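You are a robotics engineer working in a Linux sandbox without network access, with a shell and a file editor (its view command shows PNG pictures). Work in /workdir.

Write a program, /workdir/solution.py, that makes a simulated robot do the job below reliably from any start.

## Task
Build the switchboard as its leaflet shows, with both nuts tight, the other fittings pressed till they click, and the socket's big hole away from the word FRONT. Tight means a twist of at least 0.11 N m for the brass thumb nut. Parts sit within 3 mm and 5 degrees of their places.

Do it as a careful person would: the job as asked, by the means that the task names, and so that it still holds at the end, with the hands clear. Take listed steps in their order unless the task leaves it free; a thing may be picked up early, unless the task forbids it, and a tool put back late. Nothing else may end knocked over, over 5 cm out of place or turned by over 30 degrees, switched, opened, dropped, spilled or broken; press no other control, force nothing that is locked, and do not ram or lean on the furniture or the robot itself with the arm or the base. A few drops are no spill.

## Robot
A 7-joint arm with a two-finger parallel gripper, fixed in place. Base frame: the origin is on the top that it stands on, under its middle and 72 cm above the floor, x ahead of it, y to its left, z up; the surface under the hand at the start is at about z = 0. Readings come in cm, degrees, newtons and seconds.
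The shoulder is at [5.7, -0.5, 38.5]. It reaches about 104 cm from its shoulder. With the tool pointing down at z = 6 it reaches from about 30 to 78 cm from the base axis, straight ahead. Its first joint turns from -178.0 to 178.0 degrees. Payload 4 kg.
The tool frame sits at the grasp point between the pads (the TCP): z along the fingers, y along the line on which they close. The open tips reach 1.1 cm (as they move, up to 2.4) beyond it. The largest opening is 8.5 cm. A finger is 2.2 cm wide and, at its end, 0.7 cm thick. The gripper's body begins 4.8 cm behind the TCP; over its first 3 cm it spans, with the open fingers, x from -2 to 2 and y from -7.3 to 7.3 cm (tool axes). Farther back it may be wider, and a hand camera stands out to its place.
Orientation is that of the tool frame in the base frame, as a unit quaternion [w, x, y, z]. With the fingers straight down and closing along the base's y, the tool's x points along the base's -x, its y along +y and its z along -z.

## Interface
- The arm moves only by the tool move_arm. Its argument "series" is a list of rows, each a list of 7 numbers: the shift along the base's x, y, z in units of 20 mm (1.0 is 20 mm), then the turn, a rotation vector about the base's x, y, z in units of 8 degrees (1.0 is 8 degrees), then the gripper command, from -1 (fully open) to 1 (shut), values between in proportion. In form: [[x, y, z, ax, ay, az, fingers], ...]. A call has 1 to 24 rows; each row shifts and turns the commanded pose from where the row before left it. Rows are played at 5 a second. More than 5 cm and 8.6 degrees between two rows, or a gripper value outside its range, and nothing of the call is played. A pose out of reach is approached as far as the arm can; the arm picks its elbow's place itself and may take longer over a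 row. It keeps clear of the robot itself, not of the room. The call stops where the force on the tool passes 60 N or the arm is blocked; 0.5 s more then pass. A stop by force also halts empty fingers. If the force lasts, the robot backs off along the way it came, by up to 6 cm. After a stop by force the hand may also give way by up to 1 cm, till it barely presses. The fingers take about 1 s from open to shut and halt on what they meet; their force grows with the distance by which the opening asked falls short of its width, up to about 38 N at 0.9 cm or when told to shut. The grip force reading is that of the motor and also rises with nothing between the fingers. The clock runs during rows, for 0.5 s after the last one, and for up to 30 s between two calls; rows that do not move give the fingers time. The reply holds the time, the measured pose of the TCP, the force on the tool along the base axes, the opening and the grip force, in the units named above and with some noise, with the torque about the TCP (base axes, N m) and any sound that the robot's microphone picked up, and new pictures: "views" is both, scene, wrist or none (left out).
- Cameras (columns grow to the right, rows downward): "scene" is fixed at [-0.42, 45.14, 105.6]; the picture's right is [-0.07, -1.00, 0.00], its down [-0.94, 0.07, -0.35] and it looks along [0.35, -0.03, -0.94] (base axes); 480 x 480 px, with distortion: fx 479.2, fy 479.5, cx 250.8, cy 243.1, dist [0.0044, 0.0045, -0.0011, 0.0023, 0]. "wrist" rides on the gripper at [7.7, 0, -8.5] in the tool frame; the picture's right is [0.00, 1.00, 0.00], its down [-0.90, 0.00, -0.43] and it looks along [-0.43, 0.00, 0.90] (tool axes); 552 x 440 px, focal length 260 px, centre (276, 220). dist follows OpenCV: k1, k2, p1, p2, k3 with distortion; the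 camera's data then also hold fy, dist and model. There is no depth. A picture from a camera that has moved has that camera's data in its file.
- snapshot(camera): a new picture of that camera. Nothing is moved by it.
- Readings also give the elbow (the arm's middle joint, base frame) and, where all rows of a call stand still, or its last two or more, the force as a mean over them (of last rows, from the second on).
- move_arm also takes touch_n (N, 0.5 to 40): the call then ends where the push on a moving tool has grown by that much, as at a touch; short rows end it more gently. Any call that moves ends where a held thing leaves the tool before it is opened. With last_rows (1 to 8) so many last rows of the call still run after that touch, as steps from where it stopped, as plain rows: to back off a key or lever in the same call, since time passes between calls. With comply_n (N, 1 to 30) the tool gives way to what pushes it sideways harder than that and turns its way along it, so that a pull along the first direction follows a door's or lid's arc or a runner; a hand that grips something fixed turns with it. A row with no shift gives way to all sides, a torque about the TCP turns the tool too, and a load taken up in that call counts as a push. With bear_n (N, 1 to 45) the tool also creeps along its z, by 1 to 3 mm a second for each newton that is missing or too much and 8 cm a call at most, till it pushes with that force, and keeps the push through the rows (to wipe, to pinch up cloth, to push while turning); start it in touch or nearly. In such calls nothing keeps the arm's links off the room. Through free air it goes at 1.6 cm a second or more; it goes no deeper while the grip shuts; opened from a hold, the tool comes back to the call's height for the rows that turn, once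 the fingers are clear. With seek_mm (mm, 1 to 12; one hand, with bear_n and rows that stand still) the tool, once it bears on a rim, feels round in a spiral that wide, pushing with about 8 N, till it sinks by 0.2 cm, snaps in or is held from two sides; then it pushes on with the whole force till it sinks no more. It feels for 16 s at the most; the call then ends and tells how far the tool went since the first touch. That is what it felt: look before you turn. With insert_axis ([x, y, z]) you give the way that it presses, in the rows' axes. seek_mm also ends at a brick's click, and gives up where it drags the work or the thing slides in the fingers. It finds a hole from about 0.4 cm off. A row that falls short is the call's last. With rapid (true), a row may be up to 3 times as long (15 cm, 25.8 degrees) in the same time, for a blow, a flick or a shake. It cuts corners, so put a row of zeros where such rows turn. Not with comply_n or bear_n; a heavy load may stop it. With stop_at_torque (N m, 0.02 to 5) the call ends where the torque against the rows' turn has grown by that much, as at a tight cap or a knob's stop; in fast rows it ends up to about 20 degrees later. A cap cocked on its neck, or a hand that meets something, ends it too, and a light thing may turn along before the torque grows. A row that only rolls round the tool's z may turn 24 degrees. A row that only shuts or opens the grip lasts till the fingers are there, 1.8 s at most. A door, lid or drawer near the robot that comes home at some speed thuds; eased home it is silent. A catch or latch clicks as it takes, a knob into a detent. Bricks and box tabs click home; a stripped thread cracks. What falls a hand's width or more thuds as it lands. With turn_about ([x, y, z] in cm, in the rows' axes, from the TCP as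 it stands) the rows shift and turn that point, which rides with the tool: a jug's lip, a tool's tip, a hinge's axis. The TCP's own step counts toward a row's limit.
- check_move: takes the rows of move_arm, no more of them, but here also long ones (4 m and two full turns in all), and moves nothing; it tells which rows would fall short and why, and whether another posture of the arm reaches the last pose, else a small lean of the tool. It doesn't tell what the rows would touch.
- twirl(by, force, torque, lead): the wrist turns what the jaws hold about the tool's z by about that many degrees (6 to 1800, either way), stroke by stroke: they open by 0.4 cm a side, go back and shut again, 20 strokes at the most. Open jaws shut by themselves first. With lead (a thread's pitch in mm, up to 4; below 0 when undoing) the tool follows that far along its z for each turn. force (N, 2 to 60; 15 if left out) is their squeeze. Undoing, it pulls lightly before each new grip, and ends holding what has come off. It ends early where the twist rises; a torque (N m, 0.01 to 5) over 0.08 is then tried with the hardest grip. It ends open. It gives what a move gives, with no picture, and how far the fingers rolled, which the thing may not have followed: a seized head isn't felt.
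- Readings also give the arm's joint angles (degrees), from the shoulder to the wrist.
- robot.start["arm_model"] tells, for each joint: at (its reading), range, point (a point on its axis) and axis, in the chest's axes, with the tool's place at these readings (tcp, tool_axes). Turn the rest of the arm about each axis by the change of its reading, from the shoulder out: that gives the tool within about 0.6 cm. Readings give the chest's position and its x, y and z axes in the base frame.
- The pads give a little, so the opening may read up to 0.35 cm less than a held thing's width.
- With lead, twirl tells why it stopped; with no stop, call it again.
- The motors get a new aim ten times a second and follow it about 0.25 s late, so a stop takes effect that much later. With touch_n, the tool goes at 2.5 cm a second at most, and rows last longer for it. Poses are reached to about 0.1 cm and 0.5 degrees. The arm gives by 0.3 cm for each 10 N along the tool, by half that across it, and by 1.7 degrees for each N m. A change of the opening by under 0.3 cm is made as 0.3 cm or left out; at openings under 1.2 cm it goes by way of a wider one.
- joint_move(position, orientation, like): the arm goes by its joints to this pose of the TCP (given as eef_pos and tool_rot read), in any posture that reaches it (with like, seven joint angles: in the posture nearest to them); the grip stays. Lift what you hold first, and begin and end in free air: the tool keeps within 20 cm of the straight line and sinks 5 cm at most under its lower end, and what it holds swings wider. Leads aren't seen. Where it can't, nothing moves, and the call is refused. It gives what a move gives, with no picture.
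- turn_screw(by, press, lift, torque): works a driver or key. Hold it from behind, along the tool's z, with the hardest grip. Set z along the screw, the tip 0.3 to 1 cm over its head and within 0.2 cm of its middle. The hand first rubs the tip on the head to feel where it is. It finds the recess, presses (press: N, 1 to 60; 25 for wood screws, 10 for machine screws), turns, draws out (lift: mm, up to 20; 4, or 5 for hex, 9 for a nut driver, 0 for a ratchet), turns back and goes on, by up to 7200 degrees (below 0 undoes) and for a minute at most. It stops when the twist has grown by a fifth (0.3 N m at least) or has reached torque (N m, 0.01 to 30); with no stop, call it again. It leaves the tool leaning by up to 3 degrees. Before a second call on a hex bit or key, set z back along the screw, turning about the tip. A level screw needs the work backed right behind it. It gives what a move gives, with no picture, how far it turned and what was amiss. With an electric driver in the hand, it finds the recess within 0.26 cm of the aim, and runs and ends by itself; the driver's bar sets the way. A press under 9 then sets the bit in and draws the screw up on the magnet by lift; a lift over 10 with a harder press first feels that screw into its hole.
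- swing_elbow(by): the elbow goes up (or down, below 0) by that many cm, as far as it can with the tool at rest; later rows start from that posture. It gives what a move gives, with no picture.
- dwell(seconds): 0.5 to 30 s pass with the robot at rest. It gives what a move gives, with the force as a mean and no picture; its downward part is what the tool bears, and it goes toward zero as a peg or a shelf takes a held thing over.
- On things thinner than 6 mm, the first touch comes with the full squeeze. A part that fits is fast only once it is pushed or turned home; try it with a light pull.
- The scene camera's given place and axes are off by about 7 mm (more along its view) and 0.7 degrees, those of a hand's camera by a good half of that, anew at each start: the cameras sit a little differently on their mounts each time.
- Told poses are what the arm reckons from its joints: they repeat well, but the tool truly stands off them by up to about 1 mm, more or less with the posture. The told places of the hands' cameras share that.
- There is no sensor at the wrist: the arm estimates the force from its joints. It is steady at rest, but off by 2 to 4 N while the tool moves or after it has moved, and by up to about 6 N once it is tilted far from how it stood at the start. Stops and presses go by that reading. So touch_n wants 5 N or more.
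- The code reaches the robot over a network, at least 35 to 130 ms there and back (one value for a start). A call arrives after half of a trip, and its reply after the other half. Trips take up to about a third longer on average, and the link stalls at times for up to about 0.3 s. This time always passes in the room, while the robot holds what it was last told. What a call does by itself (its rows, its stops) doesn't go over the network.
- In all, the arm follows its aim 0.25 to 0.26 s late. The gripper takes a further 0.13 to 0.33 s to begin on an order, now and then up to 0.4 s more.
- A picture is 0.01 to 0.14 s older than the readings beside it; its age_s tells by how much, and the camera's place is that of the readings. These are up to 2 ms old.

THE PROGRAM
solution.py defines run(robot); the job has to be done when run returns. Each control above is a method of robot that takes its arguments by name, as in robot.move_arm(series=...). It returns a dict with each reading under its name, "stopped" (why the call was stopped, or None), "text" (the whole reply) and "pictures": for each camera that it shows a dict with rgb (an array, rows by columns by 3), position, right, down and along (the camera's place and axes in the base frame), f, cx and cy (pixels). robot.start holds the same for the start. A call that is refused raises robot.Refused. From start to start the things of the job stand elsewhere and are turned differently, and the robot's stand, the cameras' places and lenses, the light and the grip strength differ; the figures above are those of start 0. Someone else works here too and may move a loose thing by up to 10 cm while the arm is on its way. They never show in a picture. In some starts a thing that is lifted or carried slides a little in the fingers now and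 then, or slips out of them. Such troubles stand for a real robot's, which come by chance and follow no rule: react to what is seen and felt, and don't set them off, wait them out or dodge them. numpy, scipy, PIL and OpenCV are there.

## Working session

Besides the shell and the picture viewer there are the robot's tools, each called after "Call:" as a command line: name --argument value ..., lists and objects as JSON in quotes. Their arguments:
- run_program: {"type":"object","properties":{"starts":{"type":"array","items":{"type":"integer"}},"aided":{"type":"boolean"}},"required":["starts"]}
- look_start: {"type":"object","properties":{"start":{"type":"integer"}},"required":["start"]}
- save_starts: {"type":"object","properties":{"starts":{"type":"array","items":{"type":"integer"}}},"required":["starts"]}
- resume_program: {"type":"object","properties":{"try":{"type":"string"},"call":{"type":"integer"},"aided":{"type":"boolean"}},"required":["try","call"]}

Start 0 reads:
t: 0.0
eef_pos: [54.3, 2.99, 27.58]
tool_rot: [0.002, 0.0, 1.0, 0.001]
ft_force: [0.0, 0.0, 0.0]
moment: [0.0, 0.0, 0.0]
grip_width: 8.53
finger_force: 0.1
joint angles: [-30.3, 44.9, -60.6, 89.1, 40.8, 70.2, 142.7]
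elbow: [30.89, -15.49, 68.69]
chest position: [0.0, 0.01, 38.48]
chest axes: [[1.0, 0.0, 0.0], [0.0, 1.0, 0.0], [0.0, 0.0, 1.0]]
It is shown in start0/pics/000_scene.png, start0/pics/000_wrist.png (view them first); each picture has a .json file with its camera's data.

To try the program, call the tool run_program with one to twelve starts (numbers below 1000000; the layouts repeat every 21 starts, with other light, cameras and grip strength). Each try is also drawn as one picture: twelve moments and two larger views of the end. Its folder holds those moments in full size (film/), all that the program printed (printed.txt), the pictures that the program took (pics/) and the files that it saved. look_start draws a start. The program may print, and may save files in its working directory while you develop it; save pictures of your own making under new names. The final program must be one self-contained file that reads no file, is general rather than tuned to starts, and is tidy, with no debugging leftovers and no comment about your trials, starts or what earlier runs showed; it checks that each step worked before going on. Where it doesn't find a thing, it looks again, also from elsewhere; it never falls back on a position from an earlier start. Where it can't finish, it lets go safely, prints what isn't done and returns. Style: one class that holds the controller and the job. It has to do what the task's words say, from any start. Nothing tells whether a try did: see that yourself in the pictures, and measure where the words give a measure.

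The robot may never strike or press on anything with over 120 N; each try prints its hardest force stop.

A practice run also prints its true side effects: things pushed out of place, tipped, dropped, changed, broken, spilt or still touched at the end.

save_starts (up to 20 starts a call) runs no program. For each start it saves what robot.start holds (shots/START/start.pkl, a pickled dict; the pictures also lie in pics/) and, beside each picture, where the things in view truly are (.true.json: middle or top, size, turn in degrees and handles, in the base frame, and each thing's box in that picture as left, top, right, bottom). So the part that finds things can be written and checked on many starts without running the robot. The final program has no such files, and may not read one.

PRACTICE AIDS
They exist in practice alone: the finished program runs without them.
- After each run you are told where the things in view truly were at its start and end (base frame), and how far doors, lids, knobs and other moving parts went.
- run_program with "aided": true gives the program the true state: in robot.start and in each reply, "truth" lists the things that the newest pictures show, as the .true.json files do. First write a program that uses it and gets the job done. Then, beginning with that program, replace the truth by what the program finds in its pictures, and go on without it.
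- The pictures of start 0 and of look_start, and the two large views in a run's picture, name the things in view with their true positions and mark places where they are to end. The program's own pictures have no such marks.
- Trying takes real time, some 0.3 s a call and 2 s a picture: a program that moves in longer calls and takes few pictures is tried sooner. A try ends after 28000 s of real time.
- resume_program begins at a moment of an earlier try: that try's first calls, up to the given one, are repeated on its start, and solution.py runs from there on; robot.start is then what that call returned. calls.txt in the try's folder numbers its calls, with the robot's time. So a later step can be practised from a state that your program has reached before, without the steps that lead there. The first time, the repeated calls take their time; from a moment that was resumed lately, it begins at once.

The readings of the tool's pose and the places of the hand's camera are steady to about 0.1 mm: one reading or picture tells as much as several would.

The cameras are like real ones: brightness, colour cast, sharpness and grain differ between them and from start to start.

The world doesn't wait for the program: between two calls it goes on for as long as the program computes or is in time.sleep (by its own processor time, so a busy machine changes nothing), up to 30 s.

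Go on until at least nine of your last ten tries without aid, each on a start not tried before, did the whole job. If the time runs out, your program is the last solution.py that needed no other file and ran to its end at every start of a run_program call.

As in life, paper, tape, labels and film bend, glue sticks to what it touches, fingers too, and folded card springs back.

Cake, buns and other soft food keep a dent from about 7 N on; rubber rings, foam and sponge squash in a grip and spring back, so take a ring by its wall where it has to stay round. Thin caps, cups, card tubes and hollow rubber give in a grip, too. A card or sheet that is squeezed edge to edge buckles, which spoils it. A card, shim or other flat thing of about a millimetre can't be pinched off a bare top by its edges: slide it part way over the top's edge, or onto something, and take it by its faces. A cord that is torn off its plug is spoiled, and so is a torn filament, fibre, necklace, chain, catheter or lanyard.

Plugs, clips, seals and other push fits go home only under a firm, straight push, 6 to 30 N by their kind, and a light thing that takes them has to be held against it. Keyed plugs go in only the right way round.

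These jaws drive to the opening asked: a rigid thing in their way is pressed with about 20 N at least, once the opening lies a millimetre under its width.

```bash
cd /workdir; ls -laR . | head -60; cat start0/pics/*.json; nproc; free -g
```

```text
.:
total 16
drwxr-xr-x  4 agent agent 4096 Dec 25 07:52 .
drwxr-xr-x 22 root  root  4096 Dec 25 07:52 ..
drwxr-xr-x  2 agent agent 4096 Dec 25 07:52 pics
drwxr-xr-x  3 agent agent 4096 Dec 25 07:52 start0

./pics:
total 8
drwxr-xr-x 2 agent agent 4096 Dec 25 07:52 .
drwxr-xr-x 4 agent agent 4096 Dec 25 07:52 ..

./start0:
total 12
drwxr-xr-x 3 agent agent 4096 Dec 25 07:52 .
drwxr-xr-x 4 agent agent 4096 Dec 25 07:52 ..
drwxr-xr-x 2 agent agent 4096 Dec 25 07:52 pics

./start0/pics:
total 668
drwxr-xr-x 2 agent agent   4096 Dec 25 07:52 .
drwxr-xr-x 3 agent agent   4096 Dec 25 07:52 ..
-rw-r--r-- 1 agent agent    272 Jan  1  1970 000_scene.json
-rw-r--r-- 1 agent agent 313602 Jan  1  1970 000_scene.png
-rw-r--r-- 1 agent agent    191 Jan  1  1970 000_wrist.json
-rw-r--r-- 1 agent agent 351932 Jan  1  1970 000_wrist.png
{"position": [-0.42, 45.14, 105.6], "right": [-0.072, -0.9974, 0.0], "down": [-0.9353, 0.0675, -0.3474], "along": [0.3465, -0.025, -0.9377], "f": 479.2, "cx": 250.8, "cy": 243.1, "fy": 479.5, "dist": [0.0044, 0.0045, -0.0011, 0.0023, 0], "model": "radial", "age_s": 0.091}{"position": [46.58, 3.12, 35.99], "right": [-0.0013, 1.0, 0.0021], "down": [0.9012, 0.0002, 0.4336], "along": [0.4336, 0.0024, -0.9012], "f": 259.5, "cx": 276.0, "cy": 220.0, "age_s": 0.097}2
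               total        used        free      shared  buff/cache   available
Mem:               3           0           3           0           0           3
Swap:              0           0           0
```

View /workdir/start0/pics/000_scene.png

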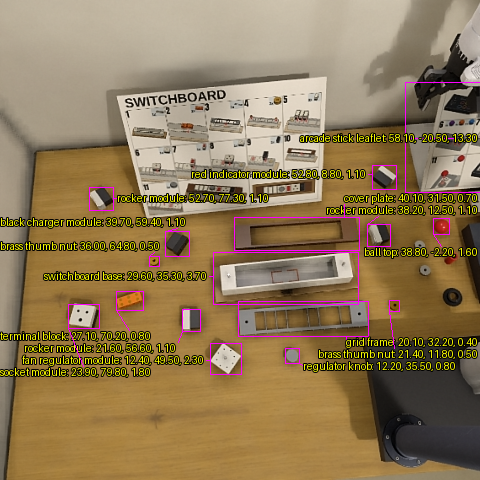

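View /workdir/start0/pics/000_wrist.png

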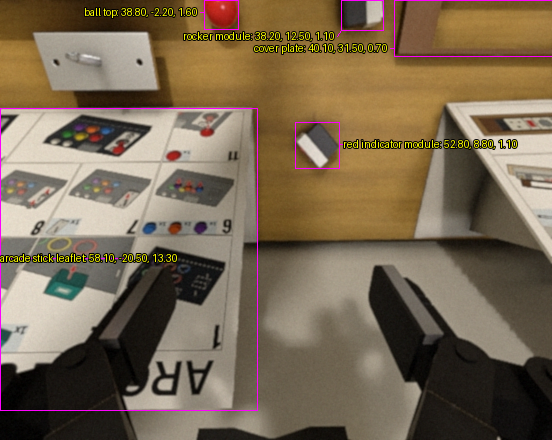

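Call:
save_starts --starts '[0,1,2,3,4,5,6,7,8,9,10,11,12,13,14,15,16,17,18,19]'

```text
shots/0: start.pkl, pics/000_scene.true.json, pics/000_wrist.true.json
shots/1: start.pkl, pics/000_scene.true.json, pics/000_wrist.true.json
shots/2: start.pkl, pics/000_scene.true.json, pics/000_wrist.true.json
shots/3: start.pkl, pics/000_scene.true.json, pics/000_wrist.true.json
shots/4: start.pkl, pics/000_scene.true.json, pics/000_wrist.true.json
shots/5: start.pkl, pics/000_scene.true.json, pics/000_wrist.true.json
shots/6: start.pkl, pics/000_scene.true.json, pics/000_wrist.true.json
shots/7: start.pkl, pics/000_scene.true.json, pics/000_wrist.true.json
shots/8: start.pkl, pics/000_scene.true.json, pics/000_wrist.true.json
shots/9: start.pkl, pics/000_scene.true.json, pics/000_wrist.true.json
shots/10: start.pkl, pics/000_scene.true.json, pics/000_wrist.true.json
shots/11: start.pkl, pics/000_scene.true.json, pics/000_wrist.true.json
shots/12: start.pkl, pics/000_scene.true.json, pics/000_wrist.true.json
shots/13: start.pkl, pics/000_scene.true.json, pics/000_wrist.true.json
shots/14: start.pkl, pics/000_scene.true.json, pics/000_wrist.true.json
shots/15: start.pkl, pics/000_scene.true.json, pics/000_wrist.true.json
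shots/16: start.pkl, pics/000_scene.true.json, pics/000_wrist.true.json
shots/17: start.pkl, pics/000_scene.true.json, pics/000_wrist.true.json
shots/18: start.pkl, pics/000_scene.true.json, pics/000_wrist.true.json
shots/19: start.pkl, pics/000_scene.true.json, pics/000_wrist.true.json
```

```bash
cd /workdir; ls -R shots | head -30; cat shots/0/pics/*scene*.true.json; python3 -c "
import pickle
d=pickle.load(open('shots/0/start.pkl','rb'))
for k,v in d.items():
    if k!='pictures': print(k,v)
print({k:{a:(b if a!='rgb' else b.shape) for a,b in v.items()} for k,v in d['pictures'].items()})
"; pip list 2>/dev/null; which gcc g++ cc
```

```text
shots:
0
1
10
11
12
13
14
15
16
17
18
19
2
3
4
5
6
7
8
9

shots/0:
pics
start.pkl

shots/0/pics:
000_scene.json
000_scene.png
000_scene.true.json
{"time_s": 0.0, "things": [{"name": "switchboard base", "centre": [29.6, 35.3, 3.7], "size": [32.0, 8.4, 7.4], "yaw": -88.0, "tilt": 0, "foot_top_z": [0.0, 7.4], "box": [213, 252, 358, 304]}, {"name": "grid frame", "centre": [20.1, 32.2, 0.4], "size": [28.0, 5.5, 0.8], "yaw": -90.0, "tilt": 0, "foot_top_z": [0.0, 0.8], "box": [238, 301, 368, 336]}, {"name": "terminal block", "centre": [27.1, 70.2, 0.8], "size": [5.4, 2.2, 1.5], "yaw": -75.0, "tilt": 0, "foot_top_z": [0.0, 1.5], "box": [116, 291, 143, 310]}, {"name": "brass thumb nut", "centre": [36.0, 64.8, 0.5], "size": [2.1, 2.1, 0.9], "yaw": -4.0, "tilt": 0, "foot_top_z": [0.0, 0.9], "box": [149, 256, 159, 266]}, {"name": "brass thumb nut", "centre": [21.4, 11.8, 0.5], "size": [2.1, 2.1, 0.9], "yaw": -52.0, "tilt": 0, "foot_top_z": [0.0, 0.9], "box": [389, 300, 399, 311]}, {"name": "rocker module", "centre": [21.6, 56.6, 1.1], "size": [2.3, 4.5, 3.9], "yaw": -92.0, "tilt": 87, "foot_top_z": [-0.1, 2.4], "box": [182, 309, 200, 331]},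 {"name": "rocker module", "centre": [52.7, 77.3, 1.1], "size": [2.3, 4.5, 3.9], "yaw": -58.0, "tilt": 87, "foot_top_z": [-0.1, 2.4], "box": [89, 187, 113, 210]}, {"name": "rocker module", "centre": [38.2, 12.5, 1.1], "size": [2.3, 4.5, 3.9], "yaw": -80.0, "tilt": 87, "foot_top_z": [-0.1, 2.4], "box": [367, 224, 390, 246]}, {"name": "fan regulator module", "centre": [12.4, 49.5, 2.3], "size": [4.6, 4.5, 4.6], "yaw": 51.0, "tilt": 0, "foot_top_z": [0.0, 4.7], "box": [210, 343, 241, 374]}, {"name": "red indicator module", "centre": [52.8, 8.8, 1.1], "size": [2.3, 4.5, 3.8], "yaw": 133.0, "tilt": 87, "foot_top_z": [-0.1, 2.4], "box": [372, 165, 396, 189]}, {"name": "socket module", "centre": [23.9, 79.8, 1.8], "size": [4.6, 4.5, 3.6], "yaw": 77.0, "tilt": 0, "foot_top_z": [0.0, 3.6], "box": [68, 304, 99, 328]}, {"name": "black charger module", "centre": [39.7, 59.4, 1.1], "size": [2.3, 4.5, 3.6], "yaw": 55.0, "tilt": 87, "foot_top_z": [-0.1, 2.4], "box": [165, 231, 189, 256]}, {"name": "cover plate", "centre": [40.1, 31.5, 0.7], "size": [28.6, 5.8, 1.3], "yaw": -90.0, "tilt": 0, "foot_top_z": [0.0, 1.3], "box": [234, 217, 359, 250]}, {"name": "regulator knob", "centre": [12.2, 35.5, 0.8], "size": [2.8, 2.8, 1.5], "yaw": -139.0, "tilt": 0, "foot_top_z": [0.0, 1.5], "box": [285, 348, 299, 363]}, {"name": "arcade stick leaflet", "centre": [58.1, -20.5, 13.3], "size": [42.0, 19.3, 26.5], "yaw": -90.0, "tilt": 0, "foot_top_z": [0.0, 26.5], "box": [405, 82, 505, 192]}, {"name": "ball top", "centre": [38.8, -2.2, 1.6], "size": [3.4, 3.4, 3.2], "yaw": -90.0, "tilt": 0, "foot_top_z": [0.0, 3.2], "box": [433, 218, 449, 234]}]}stopped None
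text t: 0.0
eef_pos: [54.3, 2.99, 27.58]
tool_rot: [0.002, 0.0, 1.0, 0.001]
ft_force: [0.0, 0.0, 0.0]
moment: [0.0, 0.0, 0.0]
grip_width: 8.53
finger_force: 0.1
joint angles: [-30.3, 44.9, -60.6, 89.1, 40.8, 70.2, 142.7]
elbow: [30.89, -15.49, 68.69]
chest position: [0.0, 0.01, 38.48]
chest axes: [[1.0, 0.0, 0.0], [0.0, 1.0, 0.0], [0.0, 0.0, 1.0]]
t 0.0
eef_pos [54.3, 2.99, 27.58]
tool_rot [0.002, 0.0, 1.0, 0.001]
ft_force [0.0, 0.0, 0.0]
moment [0.0, 0.0, 0.0]
grip_width 8.53
finger_force 0.1
joint angles [-30.3, 44.9, -60.6, 89.1, 40.8, 70.2, 142.7]
elbow [30.89, -15.49, 68.69]
chest position [0.0, 0.01, 38.48]
chest axes [[1.0, 0.0, 0.0], [0.0, 1.0, 0.0], [0.0, 0.0, 1.0]]
arm_model {'at': [-30.29, 44.86, -60.61, 89.14, 40.77, 70.18, 142.68], 'range': [[-175.0, 175.0], [-126.0, 126.0], [-175.0, 175.0], [2.0, 145.0], [-175.0, 175.0], [-117.0, 117.0], [-175.0, 175.0]], 'point': [[6.0, 0.0, -12.83], [5.73, -0.46, 0.0], [18.22, -8.5, 14.92], [30.85, -15.52, 30.22], [46.28, -3.14, 23.62], [54.2, 2.93, 20.07], [54.25, 2.97, 3.32]], 'axis': [[0.0, 0.0, 1.0], [0.5044, 0.8635, 0.0], [-0.6091, 0.3558, -0.7088], [-0.2857, 0.7353, 0.6146], [-0.7489, -0.5715, 0.3355], [-0.6069, 0.7948, -0.0008], [-0.0035, -0.0017, 1.0]], 'slides': [False, False, False, False, False, False, False], 'tcp': [54.3, 3.0, -10.88], 'tool_axes': [[-1.0, -0.0007, -0.0035], [-0.0007, 1.0, 0.0017], [0.0035, 0.0017, -1.0]]}
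{'scene': {'position': array([ -0.42,  45.14, 105.6 ]), 'right': array([-0.072 , -0.9974,  0.    ]), 'down': array([-0.9353,  0.0675, -0.3474]), 'along': array([ 0.3465, -0.025 , -0.9377]), 'f': 479.2, 'cx': 250.8, 'cy': 243.1, 'fy': 479.5, 'dist': array([ 0.0044,  0.0045, -0.0011,  0.0023,  0.    ]), 'model': 'radial', 'age_s': 0.091, 'rgb': (480, 480, 3)}, 'wrist': {'position': array([46.58,  3.12, 35.99]), 'right': array([-0.0013,  1.    ,  0.0021]), 'down': array([9.012e-01, 2.000e-04, 4.336e-01]), 'along': array([ 0.4336,  0.0024, -0.9012]), 'f': 259.5, 'cx': 276.0, 'cy': 220.0, 'age_s': 0.097, 'rgb': (440, 552, 3)}}which: no gcc in (/usr/local/sbin:/usr/local/bin:/usr/sbin:/usr/bin:/sbin:/bin)
which: no g++ in (/usr/local/sbin:/usr/local/bin:/usr/sbin:/usr/bin:/sbin:/bin)
which: no cc in (/usr/local/sbin:/usr/local/bin:/usr/sbin:/usr/bin:/sbin:/bin)
```

```bash
cd /workdir; python3 -c "
import sys,numpy,scipy,cv2,PIL
print(sys.version,numpy.__version__,scipy.__version__,cv2.__version__,PIL.__version__)
import pkgutil
print([m.name for m in pkgutil.iter_modules() if 'site-packages' in str(m.module_finder)])
"
mkdir -p v; python3 -c "
import pickle,cv2,numpy as np
ims=[pickle.load(open(f'shots/{i}/start.pkl','rb'))['pictures']['scene']['rgb'] for i in range(20)]
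for k in range(0,20,6):
    s=ims[k:k+6]
    while len(s)<6: s.append(s[0]*0)
    cv2.imwrite(f'v/m{k}.png',np.vstack([np.hstack(s[:3]),np.hstack(s[3:])])[...,::-1])
cv2.imwrite('v/big0.png',cv2.resize(ims[0],None,fx=3,fy=3,interpolation=cv2.INTER_CUBIC)[...,::-1])
"
```

```text
3.13.15 (main, Aug  5 2026, 12:25:43) [GCC 15.3.0] 2.3.5 1.16.1 4.12.0 12.3.0
['OpenGL', 'PIL', 'absl', 'etils', 'fsspec', 'glfw', 'importlib_resources', 'mujoco', 'numpy', 'scipy', 'typing_extensions', 'zipp']
```

View /workdir/v/big0.png

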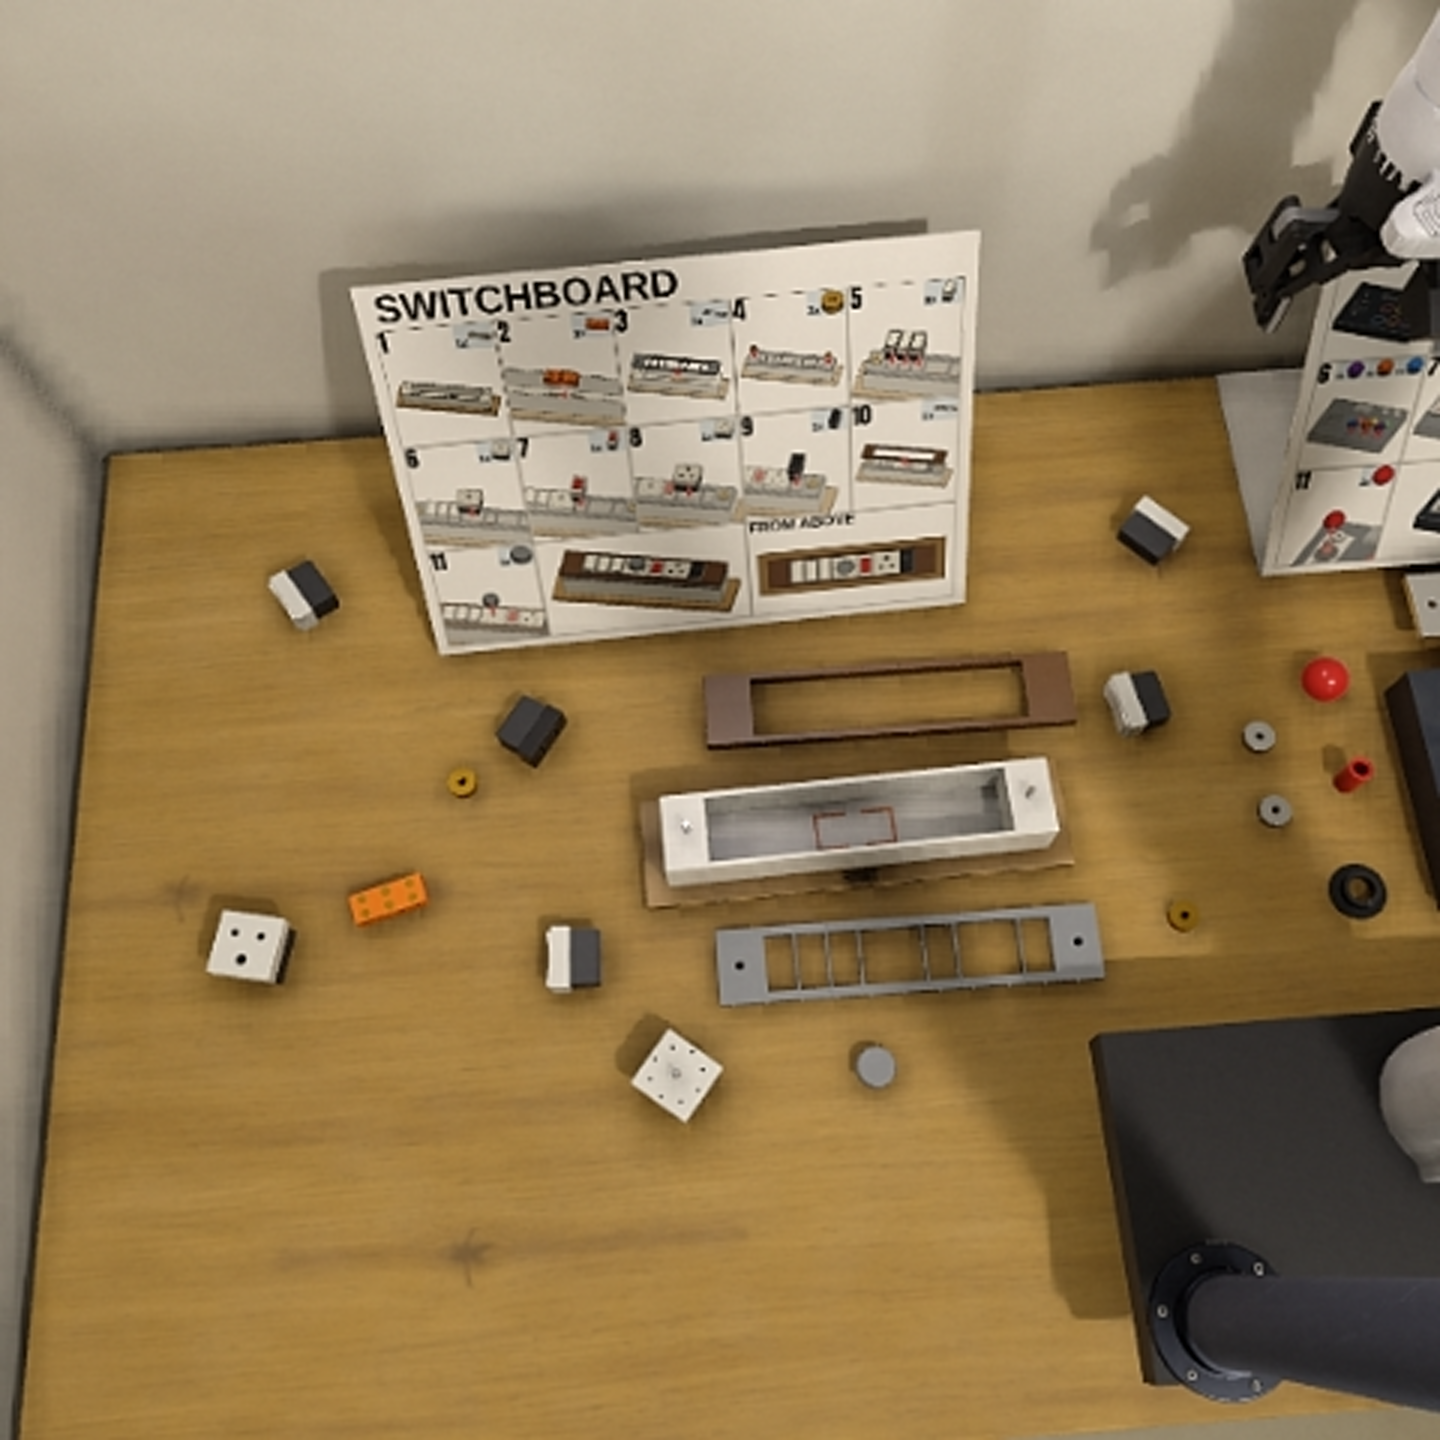

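View /workdir/v/m0.png

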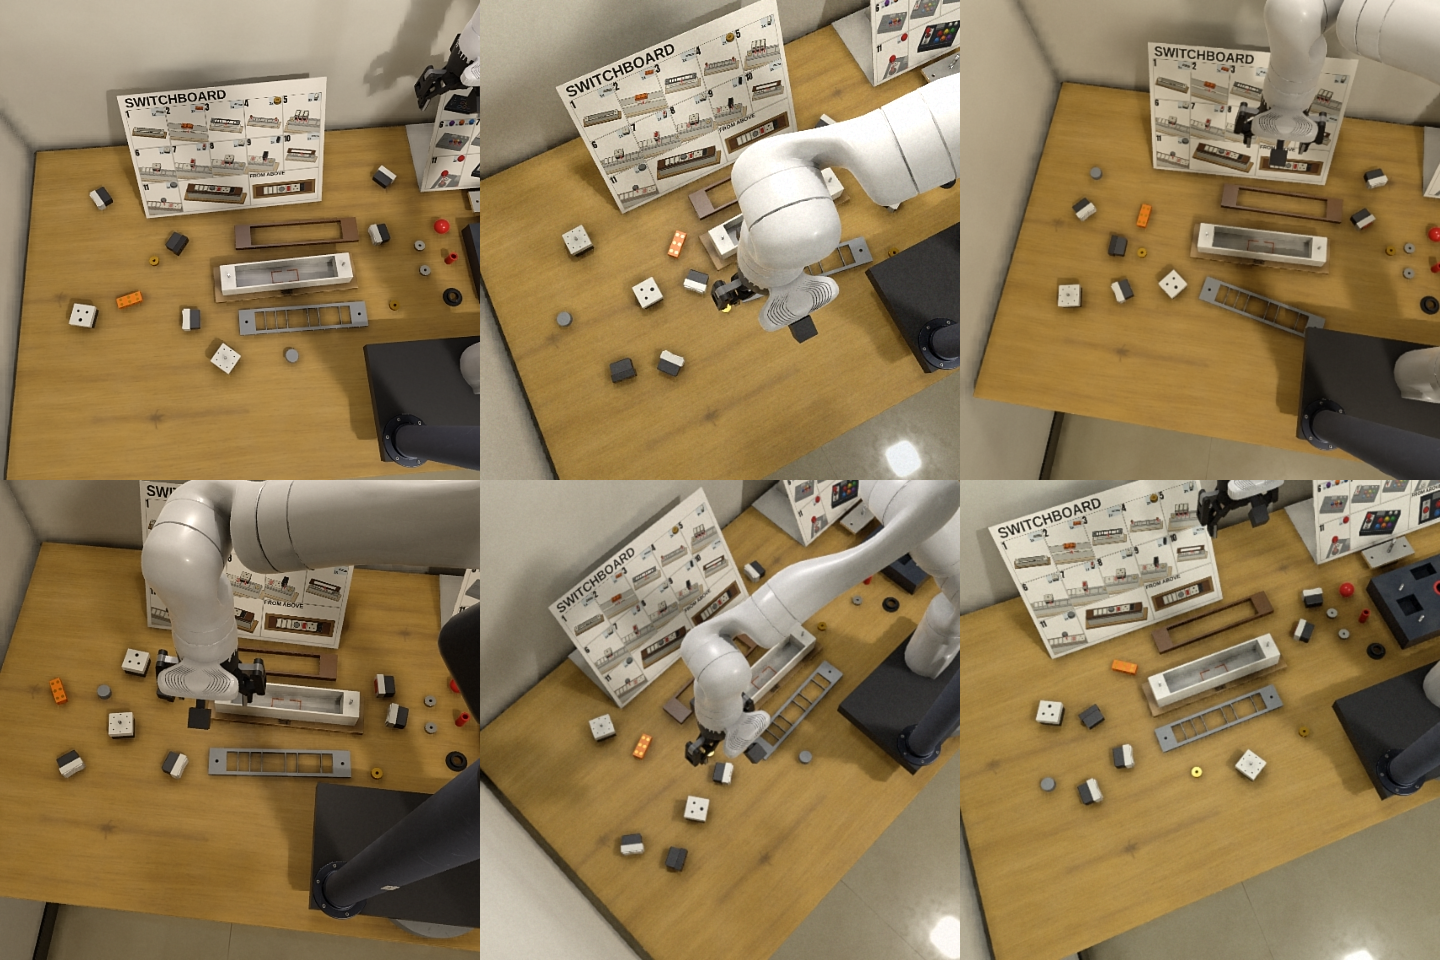

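View /workdir/v/m6.png

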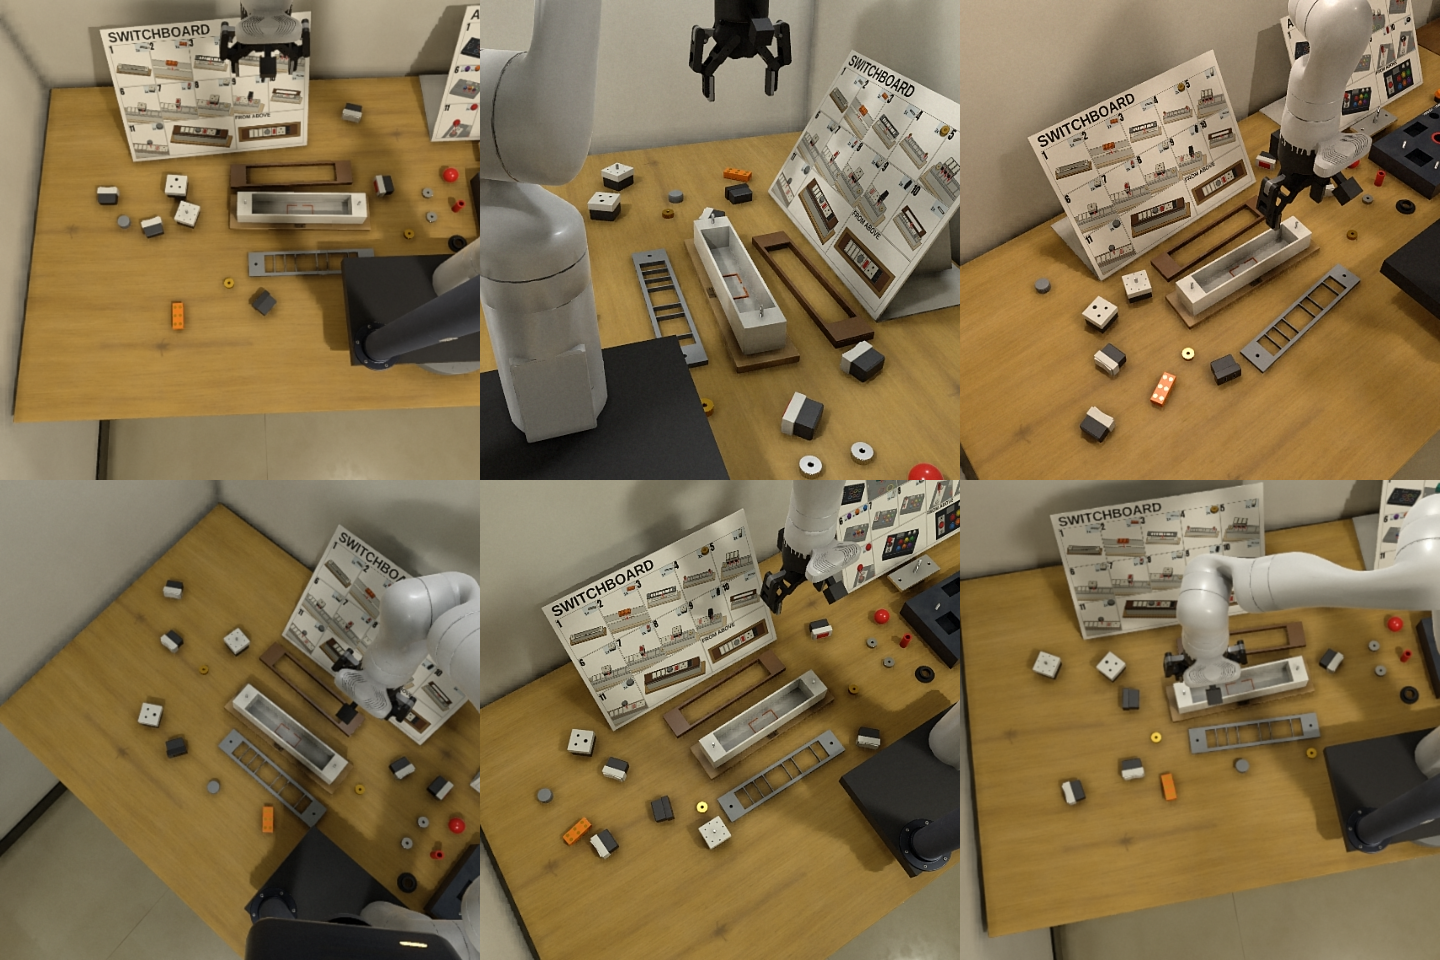

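View /workdir/v/m12.png

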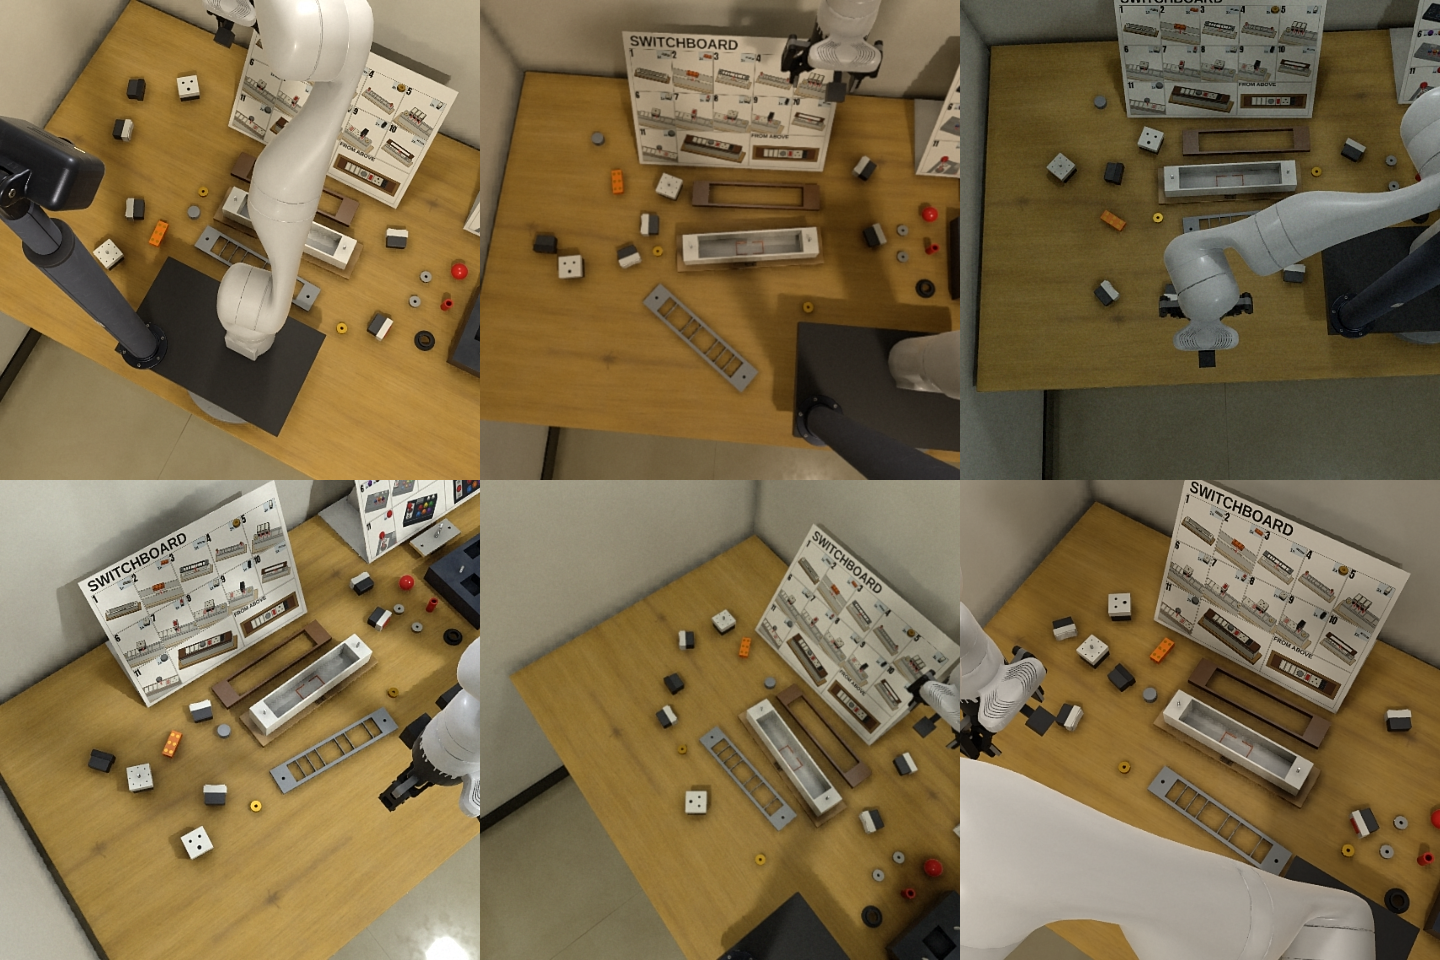

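```bash
cd /workdir; python3 -c "
import pickle,json,numpy as np
for i in range(20):
    d=pickle.load(open(f'shots/{i}/start.pkl','rb'))
    print(i,d['eef_pos'],d['tool_rot'],d['joint angles'],'chest',d['chest position'],'cam',d['pictures']['scene']['position'],d['pictures']['scene']['f'],d['pictures']['scene']['rgb'].shape,d['pictures']['wrist']['f'],d['pictures']['wrist']['rgb'].shape, [k for k in d['pictures']['wrist'] if k not in ('position','right','down','along','f','cx','cy','age_s','rgb')])
    T={}
    for c in ('scene','wrist'):
        for t in json.load(open(f'shots/{i}/pics/000_{c}.true.json'))['things']:
            T[(t['name'],tuple(t['centre']))]=t
    print('    ',' | '.join(f\"{t['name'][:9]} {t['centre'][0]:.0f},{t['centre'][1]:.0f},{t['centre'][2]} y{t['yaw']:.0f} t{t['tilt']}\" for t in T.values()))
"
```

```text
0 [54.3, 2.99, 27.58] [0.002, 0.0, 1.0, 0.001] [-30.3, 44.9, -60.6, 89.1, 40.8, 70.2, 142.7] chest [0.0, 0.01, 38.48] cam [ -0.42  45.14 105.6 ] 479.2 (480, 480, 3) 259.5 (440, 552, 3) []
     switchboa 30,35,3.7 y-88 t0 | grid fram 20,32,0.4 y-90 t0 | terminal  27,70,0.8 y-75 t0 | brass thu 36,65,0.5 y-4 t0 | brass thu 21,12,0.5 y-52 t0 | rocker mo 22,57,1.1 y-92 t87 | rocker mo 53,77,1.1 y-58 t87 | rocker mo 38,12,1.1 y-80 t87 | fan regul 12,50,2.3 y51 t0 | red indic 53,9,1.1 y133 t87 | socket mo 24,80,1.8 y77 t0 | black cha 40,59,1.1 y55 t87 | cover pla 40,32,0.7 y-90 t0 | regulator 12,36,0.8 y-139 t0 | arcade st 58,-20,13.3 y-90 t0 | ball top 39,-2,1.6 y-90 t0
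1 [14.79, 43.57, 33.64] [0.0, 0.0, 1.0, 0.0] [73.7, 22.3, -6.7, 92.0, 2.8, 65.8, 99.0] chest [0.0, -0.01, 38.47] cam [  3.74  54.13 103.73] 516.6 (480, 480, 3) 259.5 (440, 552, 3) []
     switchboa 31,30,3.7 y-88 t0 | grid fram 19,30,0.4 y-99 t0 | terminal  35,51,0.8 y-46 t0 | brass thu 19,48,0.5 y103 t0 | brass thu 13,12,0.5 y-64 t0 | rocker mo 14,62,1.1 y131 t87 | rocker mo 26,51,1.1 y-45 t87 | rocker mo 24,6,1.1 y26 t87 | fan regul 45,69,2.3 y3 t0 | red indic 44,10,1.1 y114 t87 | socket mo 28,60,1.8 y-177 t0 | black cha 17,71,1.1 y-7 t87 | cover pla 41,30,0.7 y-90 t0 | regulator 31,77,0.8 y-52 t0
2 [40.0, 34.06, 30.81] [0.0, 0.0, 1.0, 0.0] [39.3, 28.6, -8.7, 87.7, 4.6, 64.0, 131.1] chest [0.0, -0.0, 38.47] cam [ -1.39  38.4  102.61] 452.4 (480, 480, 3) 259.5 (440, 552, 3) []
     switchboa 30,32,3.7 y-89 t0 | grid fram 16,31,0.4 y-102 t0 | terminal  34,61,0.8 y175 t0 | brass thu 25,60,0.5 y-93 t0 | brass thu 34,3,0.5 y40 t0 | rocker mo 15,62,1.1 y-56 t87 | rocker mo 33,75,1.1 y49 t87 | rocker mo 51,7,1.1 y25 t87 | fan regul 12,73,2.3 y11 t0 | red indic 40,10,1.1 y39 t87 | socket mo 18,51,1.8 y142 t0 | black cha 25,65,1.1 y-90 t87 | cover pla 42,29,0.7 y-90 t0 | regulator 43,75,0.8 y-69 t0 | switchboa 57,40,13.3 y-88 t0
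3 [17.28, 39.4, 31.45] [0.0, 0.001, 1.0, 0.001] [67.7, 19.5, -8.1, 100.9, 3.1, 59.7, 102.9] chest [0.01, -0.01, 38.48] cam [-15.02  31.37  98.92] 523.2 (480, 480, 3) 259.5 (440, 552, 3) []
     switchboa 30,28,3.7 y-90 t0 | grid fram 18,28,0.4 y-85 t0 | terminal  29,76,0.8 y-150 t0 | brass thu 32,47,0.5 y43 t0 | brass thu 18,9,0.5 y-58 t0 | rocker mo 13,69,1.1 y38 t87 | rocker mo 15,49,1.1 y73 t87 | rocker mo 30,6,1.1 y-99 t87 | fan regul 22,60,2.3 y-80 t0 | red indic 37,8,1.1 y-84 t87 | socket mo 36,60,1.8 y-97 t0 | black cha 32,53,1.1 y81 t87 | cover pla 40,32,0.7 y-90 t0 | regulator 30,66,0.8 y-108 t0 | switchboa 56,39,13.3 y-92 t0
4 [19.5, 49.13, 27.5] [0.0, 0.0, 1.0, 0.0] [72.7, 33.8, -2.9, 84.8, 1.9, 61.4, 104.0] chest [0.02, 0.01, 38.48] cam [ -8.69  74.34 133.26] 631.8 (480, 480, 3) 259.5 (440, 552, 3) []
     switchboa 30,25,3.7 y-90 t0 | grid fram 20,25,0.4 y-87 t0 | terminal  38,56,0.8 y-68 t0 | brass thu 27,46,0.5 y-20 t0 | brass thu 30,5,0.5 y171 t0 | rocker mo 21,48,1.1 y34 t87 | rocker mo 24,72,1.1 y-38 t87 | rocker mo 52,5,1.1 y-97 t87 | fan regul 47,59,2.3 y67 t0 | red indic 42,11,1.1 y74 t87 | socket mo 19,58,1.8 y124 t0 | black cha 15,68,1.1 y29 t87 | cover pla 40,32,0.7 y-87 t0 | regulator 11,32,0.8 y-99 t0
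5 [45.64, 29.52, 27.48] [0.0, -0.001, 1.0, 0.001] [26.5, 33.1, -16.0, 87.8, 9.9, 60.4, 135.3] chest [-0.01, -0.01, 38.48] cam [-13.62  58.38 101.82] 499.5 (480, 480, 3) 259.5 (440, 552, 3) []
     switchboa 30,40,3.7 y-90 t0 | grid fram 21,43,0.4 y-90 t0 | terminal  40,58,0.8 y-126 t0 | brass thu 11,52,0.5 y169 t0 | brass thu 11,27,0.5 y-76 t0 | rocker mo 20,65,1.1 y78 t87 | rocker mo 15,74,1.1 y92 t87 | rocker mo 40,11,1.1 y168 t87 | fan regul 8,41,2.3 y-150 t0 | red indic 33,17,1.1 y-134 t87 | socket mo 35,76,1.8 y-118 t0 | black cha 31,68,1.1 y-164 t87 | cover pla 43,35,0.7 y-89 t0 | regulator 20,81,0.8 y85 t0 | switchboa 58,52,13.3 y-90 t0 | steel thu 35,8,0.5 y-90 t0
6 [39.76, 37.04, 33.83] [0.0, 0.0, 1.0, 0.0] [47.2, 29.2, -0.6, 80.3, 0.3, 70.6, 132.3] chest [0.01, -0.0, 38.48] cam [-14.38  40.78 100.28] 466.7 (480, 480, 3) 259.5 (440, 552, 3) []
     switchboa 26,29,3.7 y-93 t0 | grid fram 14,27,0.4 y-90 t0 | terminal  3,56,0.8 y2 t0 | brass thu 10,45,0.5 y-76 t0 | brass thu 20,4,0.5 y-17 t0 | rocker mo 23,62,1.1 y-165 t87 | rocker mo 32,73,1.1 y179 t87 | rocker mo 52,14,1.1 y-18 t87 | fan regul 26,54,2.3 y160 t0 | red indic 32,9,1.1 y-84 t87 | socket mo 33,57,1.8 y-96 t0 | black cha 5,38,1.1 y-134 t87 | cover pla 36,30,0.7 y-90 t0 | regulator 25,69,0.8 y-60 t0 | switchboa 52,47,13.3 y-86 t0
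7 [44.77, -31.17, 26.18] [0.001, 0.0, 1.0, -0.001] [-30.9, 33.2, 12.7, 89.1, -8.1, 58.5, -134.2] chest [-0.0, -0.01, 38.46] cam [-39.67  -3.12  53.42] 610.5 (480, 480, 3) 259.5 (440, 552, 3) []
     switchboa 30,-26,3.7 y178 t0 | grid fram 31,-16,0.4 y179 t0 | terminal  69,-39,0.8 y50 t0 | brass thu 57,-22,0.5 y88 t0 | brass thu 10,-16,0.5 y153 t0 | rocker mo 30,-2,1.1 y-25 t87 | rocker mo 52,-28,1.1 y-122 t87 | rocker mo 11,-36,1.1 y-156 t87 | fan regul 72,-15,2.3 y-52 t0 | red indic 5,-26,1.1 y-132 t87 | socket mo 60,-11,1.8 y62 t0 | black cha 60,-36,1.1 y-173 t87 | cover pla 30,-37,0.7 y-177 t0 | regulator 63,-25,0.8 y-153 t0 | switchboa 39,-52,13.3 y-180 t0
8 [21.94, 36.27, 25.33] [0.0, 0.001, 1.0, 0.0] [61.6, 23.0, -6.0, 109.1, 3.2, 48.1, 110.7] chest [0.01, -0.02, 38.5] cam [-14.58  81.58  86.16] 540.0 (480, 480, 3) 259.5 (440, 552, 3) []
     switchboa 30,38,3.7 y-93 t0 | grid fram 17,35,0.4 y-85 t0 | terminal  21,64,0.8 y-62 t0 | brass thu 23,57,0.5 y17 t0 | brass thu 24,14,0.5 y-105 t0 | rocker mo 22,76,1.1 y110 t87 | rocker mo 31,68,1.1 y-75 t87 | rocker mo 37,9,1.1 y-30 t87 | fan regul 40,56,2.3 y-109 t0 | red indic 52,13,1.1 y-63 t87 | socket mo 39,65,1.8 y-72 t0 | black cha 17,54,1.1 y-14 t87 | cover pla 42,36,0.7 y-89 t0 | regulator 52,70,0.8 y-18 t0 | switchboa 57,40,13.3 y-88 t0 | steel thu 29,4,0.5 y-90 t0
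9 [32.67, 29.84, 27.77] [0.0, 0.0, 1.0, 0.0] [41.2, 21.4, -9.1, 106.1, 4.2, 52.8, 127.8] chest [0.01, 0.0, 38.48] cam [ -0.65  26.67 106.39] 470.4 (480, 480, 3) 259.5 (440, 552, 3) []
     switchboa 25,38,3.7 y-89 t0 | grid fram 15,35,0.4 y-90 t0 | terminal  8,29,0.8 y-140 t0 | brass thu 24,64,0.5 y-173 t0 | brass thu 26,18,0.5 y-33 t0 | rocker mo 35,85,1.1 y30 t87 | rocker mo 24,75,1.1 y-1 t87 | rocker mo 36,14,1.1 y71 t87 | fan regul 34,63,2.3 y80 t0 | red indic 38,5,1.1 y87 t87 | socket mo 7,65,1.8 y-150 t0 | black cha 6,56,1.1 y58 t87 | cover pla 38,42,0.7 y-92 t0 | regulator 5,43,0.8 y174 t0 | switchboa 53,35,13.3 y-90 t0 | steel thu 30,4,0.5 y-90 t0
10 [40.65, 13.69, 26.11] [0.0, 0.0, 1.0, 0.0] [-8.8, 24.9, -40.6, 111.8, 20.8, 50.6, 137.4] chest [-0.02, 0.01, 38.48] cam [ -0.89  54.03 101.91] 513.0 (480, 480, 3) 259.5 (440, 552, 3) []
     switchboa 32,25,3.7 y-88 t0 | grid fram 20,28,0.4 y-90 t0 | terminal  32,69,0.8 y-77 t0 | brass thu 23,46,0.5 y-73 t0 | brass thu 28,4,0.5 y-75 t0 | rocker mo 27,65,1.1 y-84 t87 | rocker mo 39,56,1.1 y-50 t87 | rocker mo 17,9,1.1 y-43 t87 | fan regul 17,46,2.3 y-90 t0 | red indic 44,2,1.1 y-17 t87 | socket mo 48,60,1.8 y141 t0 | black cha 27,52,1.1 y75 t87 | cover pla 42,28,0.7 y-88 t0 | regulator 42,71,0.8 y-179 t0 | switchboa 57,32,13.3 y-90 t0 | steel thu 35,-6,0.5 y-90 t0
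11 [26.53, 43.42, 25.54] [0.0, 0.0, 1.0, 0.001] [58.9, 32.1, -8.6, 92.6, 5.5, 55.6, 110.7] chest [0.0, -0.01, 38.49] cam [-14.39  50.68 139.64] 663.5 (480, 480, 3) 259.5 (440, 552, 3) []
     switchboa 30,35,3.7 y-87 t0 | grid fram 20,34,0.4 y-93 t0 | terminal  11,54,0.8 y-177 t0 | brass thu 22,55,0.5 y176 t0 | brass thu 13,23,0.5 y-95 t0 | rocker mo 16,61,1.1 y0 t87 | rocker mo 14,74,1.1 y-80 t87 | rocker mo 33,14,1.1 y44 t87 | fan regul 42,76,2.3 y60 t0 | red indic 49,10,1.1 y71 t87 | socket mo 40,62,1.8 y-49 t0 | black cha 32,59,1.1 y-100 t87 | cover pla 41,33,0.7 y-92 t0 | regulator 13,38,0.8 y105 t0 | switchboa 58,46,13.3 y-90 t0
12 [49.31, 22.95, 34.22] [0.0, 0.0, 1.0, 0.001] [8.9, 31.0, -31.0, 81.5, 16.1, 71.9, 138.8] chest [0.0, 0.02, 38.49] cam [-14.85 -10.91 136.88] 667.4 (480, 480, 3) 259.5 (440, 552, 3) []
     switchboa 30,4,3.7 y-88 t0 | grid fram 20,6,0.4 y-94 t0 | terminal  18,28,0.8 y5 t0 | brass thu 30,24,0.5 y-90 t0 | brass thu 17,-15,0.5 y-99 t0 | rocker mo 20,36,1.1 y-63 t87 | rocker mo 35,48,1.1 y108 t87 | rocker mo 40,-18,1.1 y-158 t87 | fan regul 8,35,2.3 y-111 t0 | red indic 20,-22,1.1 y83 t87 | socket mo 51,39,1.8 y127 t0 | black cha 46,50,1.1 y111 t87 | cover pla 40,7,0.7 y-89 t0 | regulator 25,24,0.8 y-62 t0 | switchboa 56,6,13.3 y-92 t0
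13 [48.78, 22.8, 34.31] [0.0, 0.0, 1.0, 0.0] [8.1, 30.5, -32.2, 82.4, 16.5, 71.8, 138.1] chest [-0.0, 0.0, 38.49] cam [  4.24  34.61 105.08] 484.5 (480, 480, 3) 259.5 (440, 552, 3) []
     switchboa 28,32,3.7 y-82 t0 | grid fram 8,41,0.4 y53 t0 | terminal  41,63,0.8 y12 t0 | brass thu 26,52,0.5 y-108 t0 | brass thu 16,19,0.5 y-57 t0 | rocker mo 24,58,1.1 y28 t87 | rocker mo 31,54,1.1 y-85 t87 | rocker mo 49,7,1.1 y-121 t87 | fan regul 40,51,2.3 y-107 t0 | red indic 33,5,1.1 y113 t87 | socket mo 20,70,1.8 y101 t0 | black cha 25,77,1.1 y1 t87 | cover pla 40,32,0.7 y-88 t0 | regulator 51,69,0.8 y124 t0 | switchboa 56,38,13.3 y-88 t0 | steel thu 35,-2,0.5 y-90 t0
14 [-6.58, 45.46, 33.41] [0.0, 0.0, 1.0, -0.001] [97.6, 26.3, -11.7, 86.6, 5.6, 67.8, 69.8] chest [-0.0, -0.02, 38.47] cam [-20.93  43.97 140.12] 667.4 (480, 480, 3) 259.5 (440, 552, 3) []
     switchboa 26,40,3.7 y-90 t0 | grid fram 17,36,0.4 y-87 t0 | terminal  18,66,0.8 y55 t0 | brass thu 19,56,0.5 y6 t0 | brass thu 28,20,0.5 y123 t0 | rocker mo 2,52,1.1 y-5 t87 | rocker mo 2,67,1.1 y129 t87 | rocker mo 5,27,1.1 y172 t87 | fan regul 31,77,2.3 y-132 t0 | red indic 32,12,1.1 y147 t87 | socket mo 36,57,1.8 y67 t0 | black cha 29,65,1.1 y77 t87 | cover pla 36,36,0.7 y-90 t0 | regulator 47,68,0.8 y61 t0
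15 [1.62, 45.94, 32.04] [0.0, 0.0, 1.0, 0.0] [90.6, 25.4, -6.9, 90.4, 3.3, 64.4, 81.8] chest [0.01, 0.0, 38.47] cam [ -1.2   76.42 104.29] 530.6 (480, 480, 3) 259.5 (440, 552, 3) []
     switchboa 31,37,3.7 y-89 t0 | grid fram 18,42,0.4 y-96 t0 | terminal  38,68,0.8 y-56 t0 | brass thu 18,62,0.5 y-116 t0 | brass thu 20,24,0.5 y90 t0 | rocker mo 40,59,1.1 y160 t87 | rocker mo 24,67,1.1 y143 t87 | rocker mo 45,11,1.1 y177 t87 | fan regul 35,77,2.3 y-24 t0 | red indic 35,14,1.1 y16 t87 | socket mo 18,75,1.8 y83 t0 | black cha 44,82,1.1 y127 t87 | cover pla 41,40,0.7 y-90 t0 | regulator 34,58,0.8 y11 t0
16 [47.89, 29.28, 24.9] [0.0, 0.0, 1.0, 0.0] [24.7, 37.0, -16.6, 86.2, 11.7, 58.5, 135.7] chest [-0.01, -0.02, 38.47] cam [-0.45 25.2  99.37] 442.4 (480, 480, 3) 259.5 (440, 552, 3) []
     switchboa 30,44,3.7 y-94 t0 | grid fram 20,47,0.4 y-87 t0 | terminal  41,74,0.8 y43 t0 | brass thu 12,61,0.5 y-107 t0 | brass thu 11,31,0.5 y-56 t0 | rocker mo 30,85,1.1 y-32 t87 | rocker mo 14,70,1.1 y175 t87 | rocker mo 36,22,1.1 y-21 t87 | fan regul 41,83,2.3 y179 t0 | red indic 51,27,1.1 y163 t87 | socket mo 7,48,1.8 y53 t0 | black cha 20,77,1.1 y-4 t87 | cover pla 41,44,0.7 y-92 t0 | regulator 40,63,0.8 y34 t0 | steel thu 35,14,0.5 y-90 t0 | ball top 39,8,1.6 y-90 t0
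17 [53.64, -4.58, 30.69] [0.0, 0.001, 1.0, -0.001] [26.9, 35.0, 53.3, 89.9, -29.2, 70.0, -148.5] chest [-0.01, -0.01, 38.46] cam [ 14.67   6.65 101.86] 559.3 (480, 480, 3) 259.5 (440, 552, 3) []
     switchboa 31,-27,3.7 y-180 t0 | grid fram 27,-13,0.4 y176 t0 | terminal  54,-37,0.8 y-94 t0 | brass thu 47,-13,0.5 y-56 t0 | brass thu 4,-20,0.5 y-177 t0 | rocker mo 74,-31,1.1 y-40 t87 | rocker mo 61,-16,1.1 y10 t87 | rocker mo 7,-48,1.1 y123 t87 | fan regul 65,-29,2.3 y-97 t0 | red indic 4,-26,1.1 y-129 t87 | socket mo 67,-41,1.8 y125 t0 | black cha 58,-28,1.1 y75 t87 | cover pla 32,-37,0.7 y-179 t0 | regulator 51,-28,0.8 y143 t0
18 [4.12, 46.41, 31.36] [0.0, 0.0, 1.0, 0.0] [87.5, 26.1, -6.8, 90.5, 3.4, 63.6, 84.8] chest [-0.0, -0.0, 38.47] cam [ -1.52  69.72 104.88] 505.7 (480, 480, 3) 259.5 (440, 552, 3) []
     switchboa 26,38,3.7 y-88 t0 | grid fram 12,35,0.4 y-82 t0 | terminal  23,79,0.8 y104 t0 | brass thu 14,64,0.5 y-75 t0 | rocker mo 36,56,1.1 y144 t87 | rocker mo 38,65,1.1 y100 t87 | rocker mo 41,14,1.1 y27 t87 | fan regul 11,56,2.3 y-145 t0 | red indic 30,11,1.1 y27 t87 | socket mo 36,81,1.8 y-23 t0 | black cha 31,67,1.1 y-154 t87 | cover pla 36,33,0.7 y-94 t0 | regulator 26,60,0.8 y-39 t0
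19 [-1.92, 50.53, 28.02] [0.0, 0.0, 1.0, 0.001] [93.6, 34.0, -8.4, 83.8, 5.3, 62.5, 77.0] chest [-0.01, 0.01, 38.47] cam [  4.88  68.1  104.21] 501.0 (480, 480, 3) 259.5 (440, 552, 3) []
     switchboa 30,35,3.7 y-90 t0 | grid fram 9,40,0.4 y94 t0 | terminal  42,76,0.8 y-31 t0 | brass thu 20,42,0.5 y108 t0 | brass thu 19,21,0.5 y139 t0 | rocker mo 7,60,1.1 y30 t87 | rocker mo 18,51,1.1 y-23 t87 | rocker mo 28,10,1.1 y54 t87 | fan regul 51,73,2.3 y-165 t0 | red indic 36,12,1.1 y11 t87 | socket mo 39,54,1.8 y128 t0 | black cha 24,61,1.1 y-25 t87 | cover pla 39,33,0.7 y91 t0 | regulator 20,36,0.8 y95 t0
```

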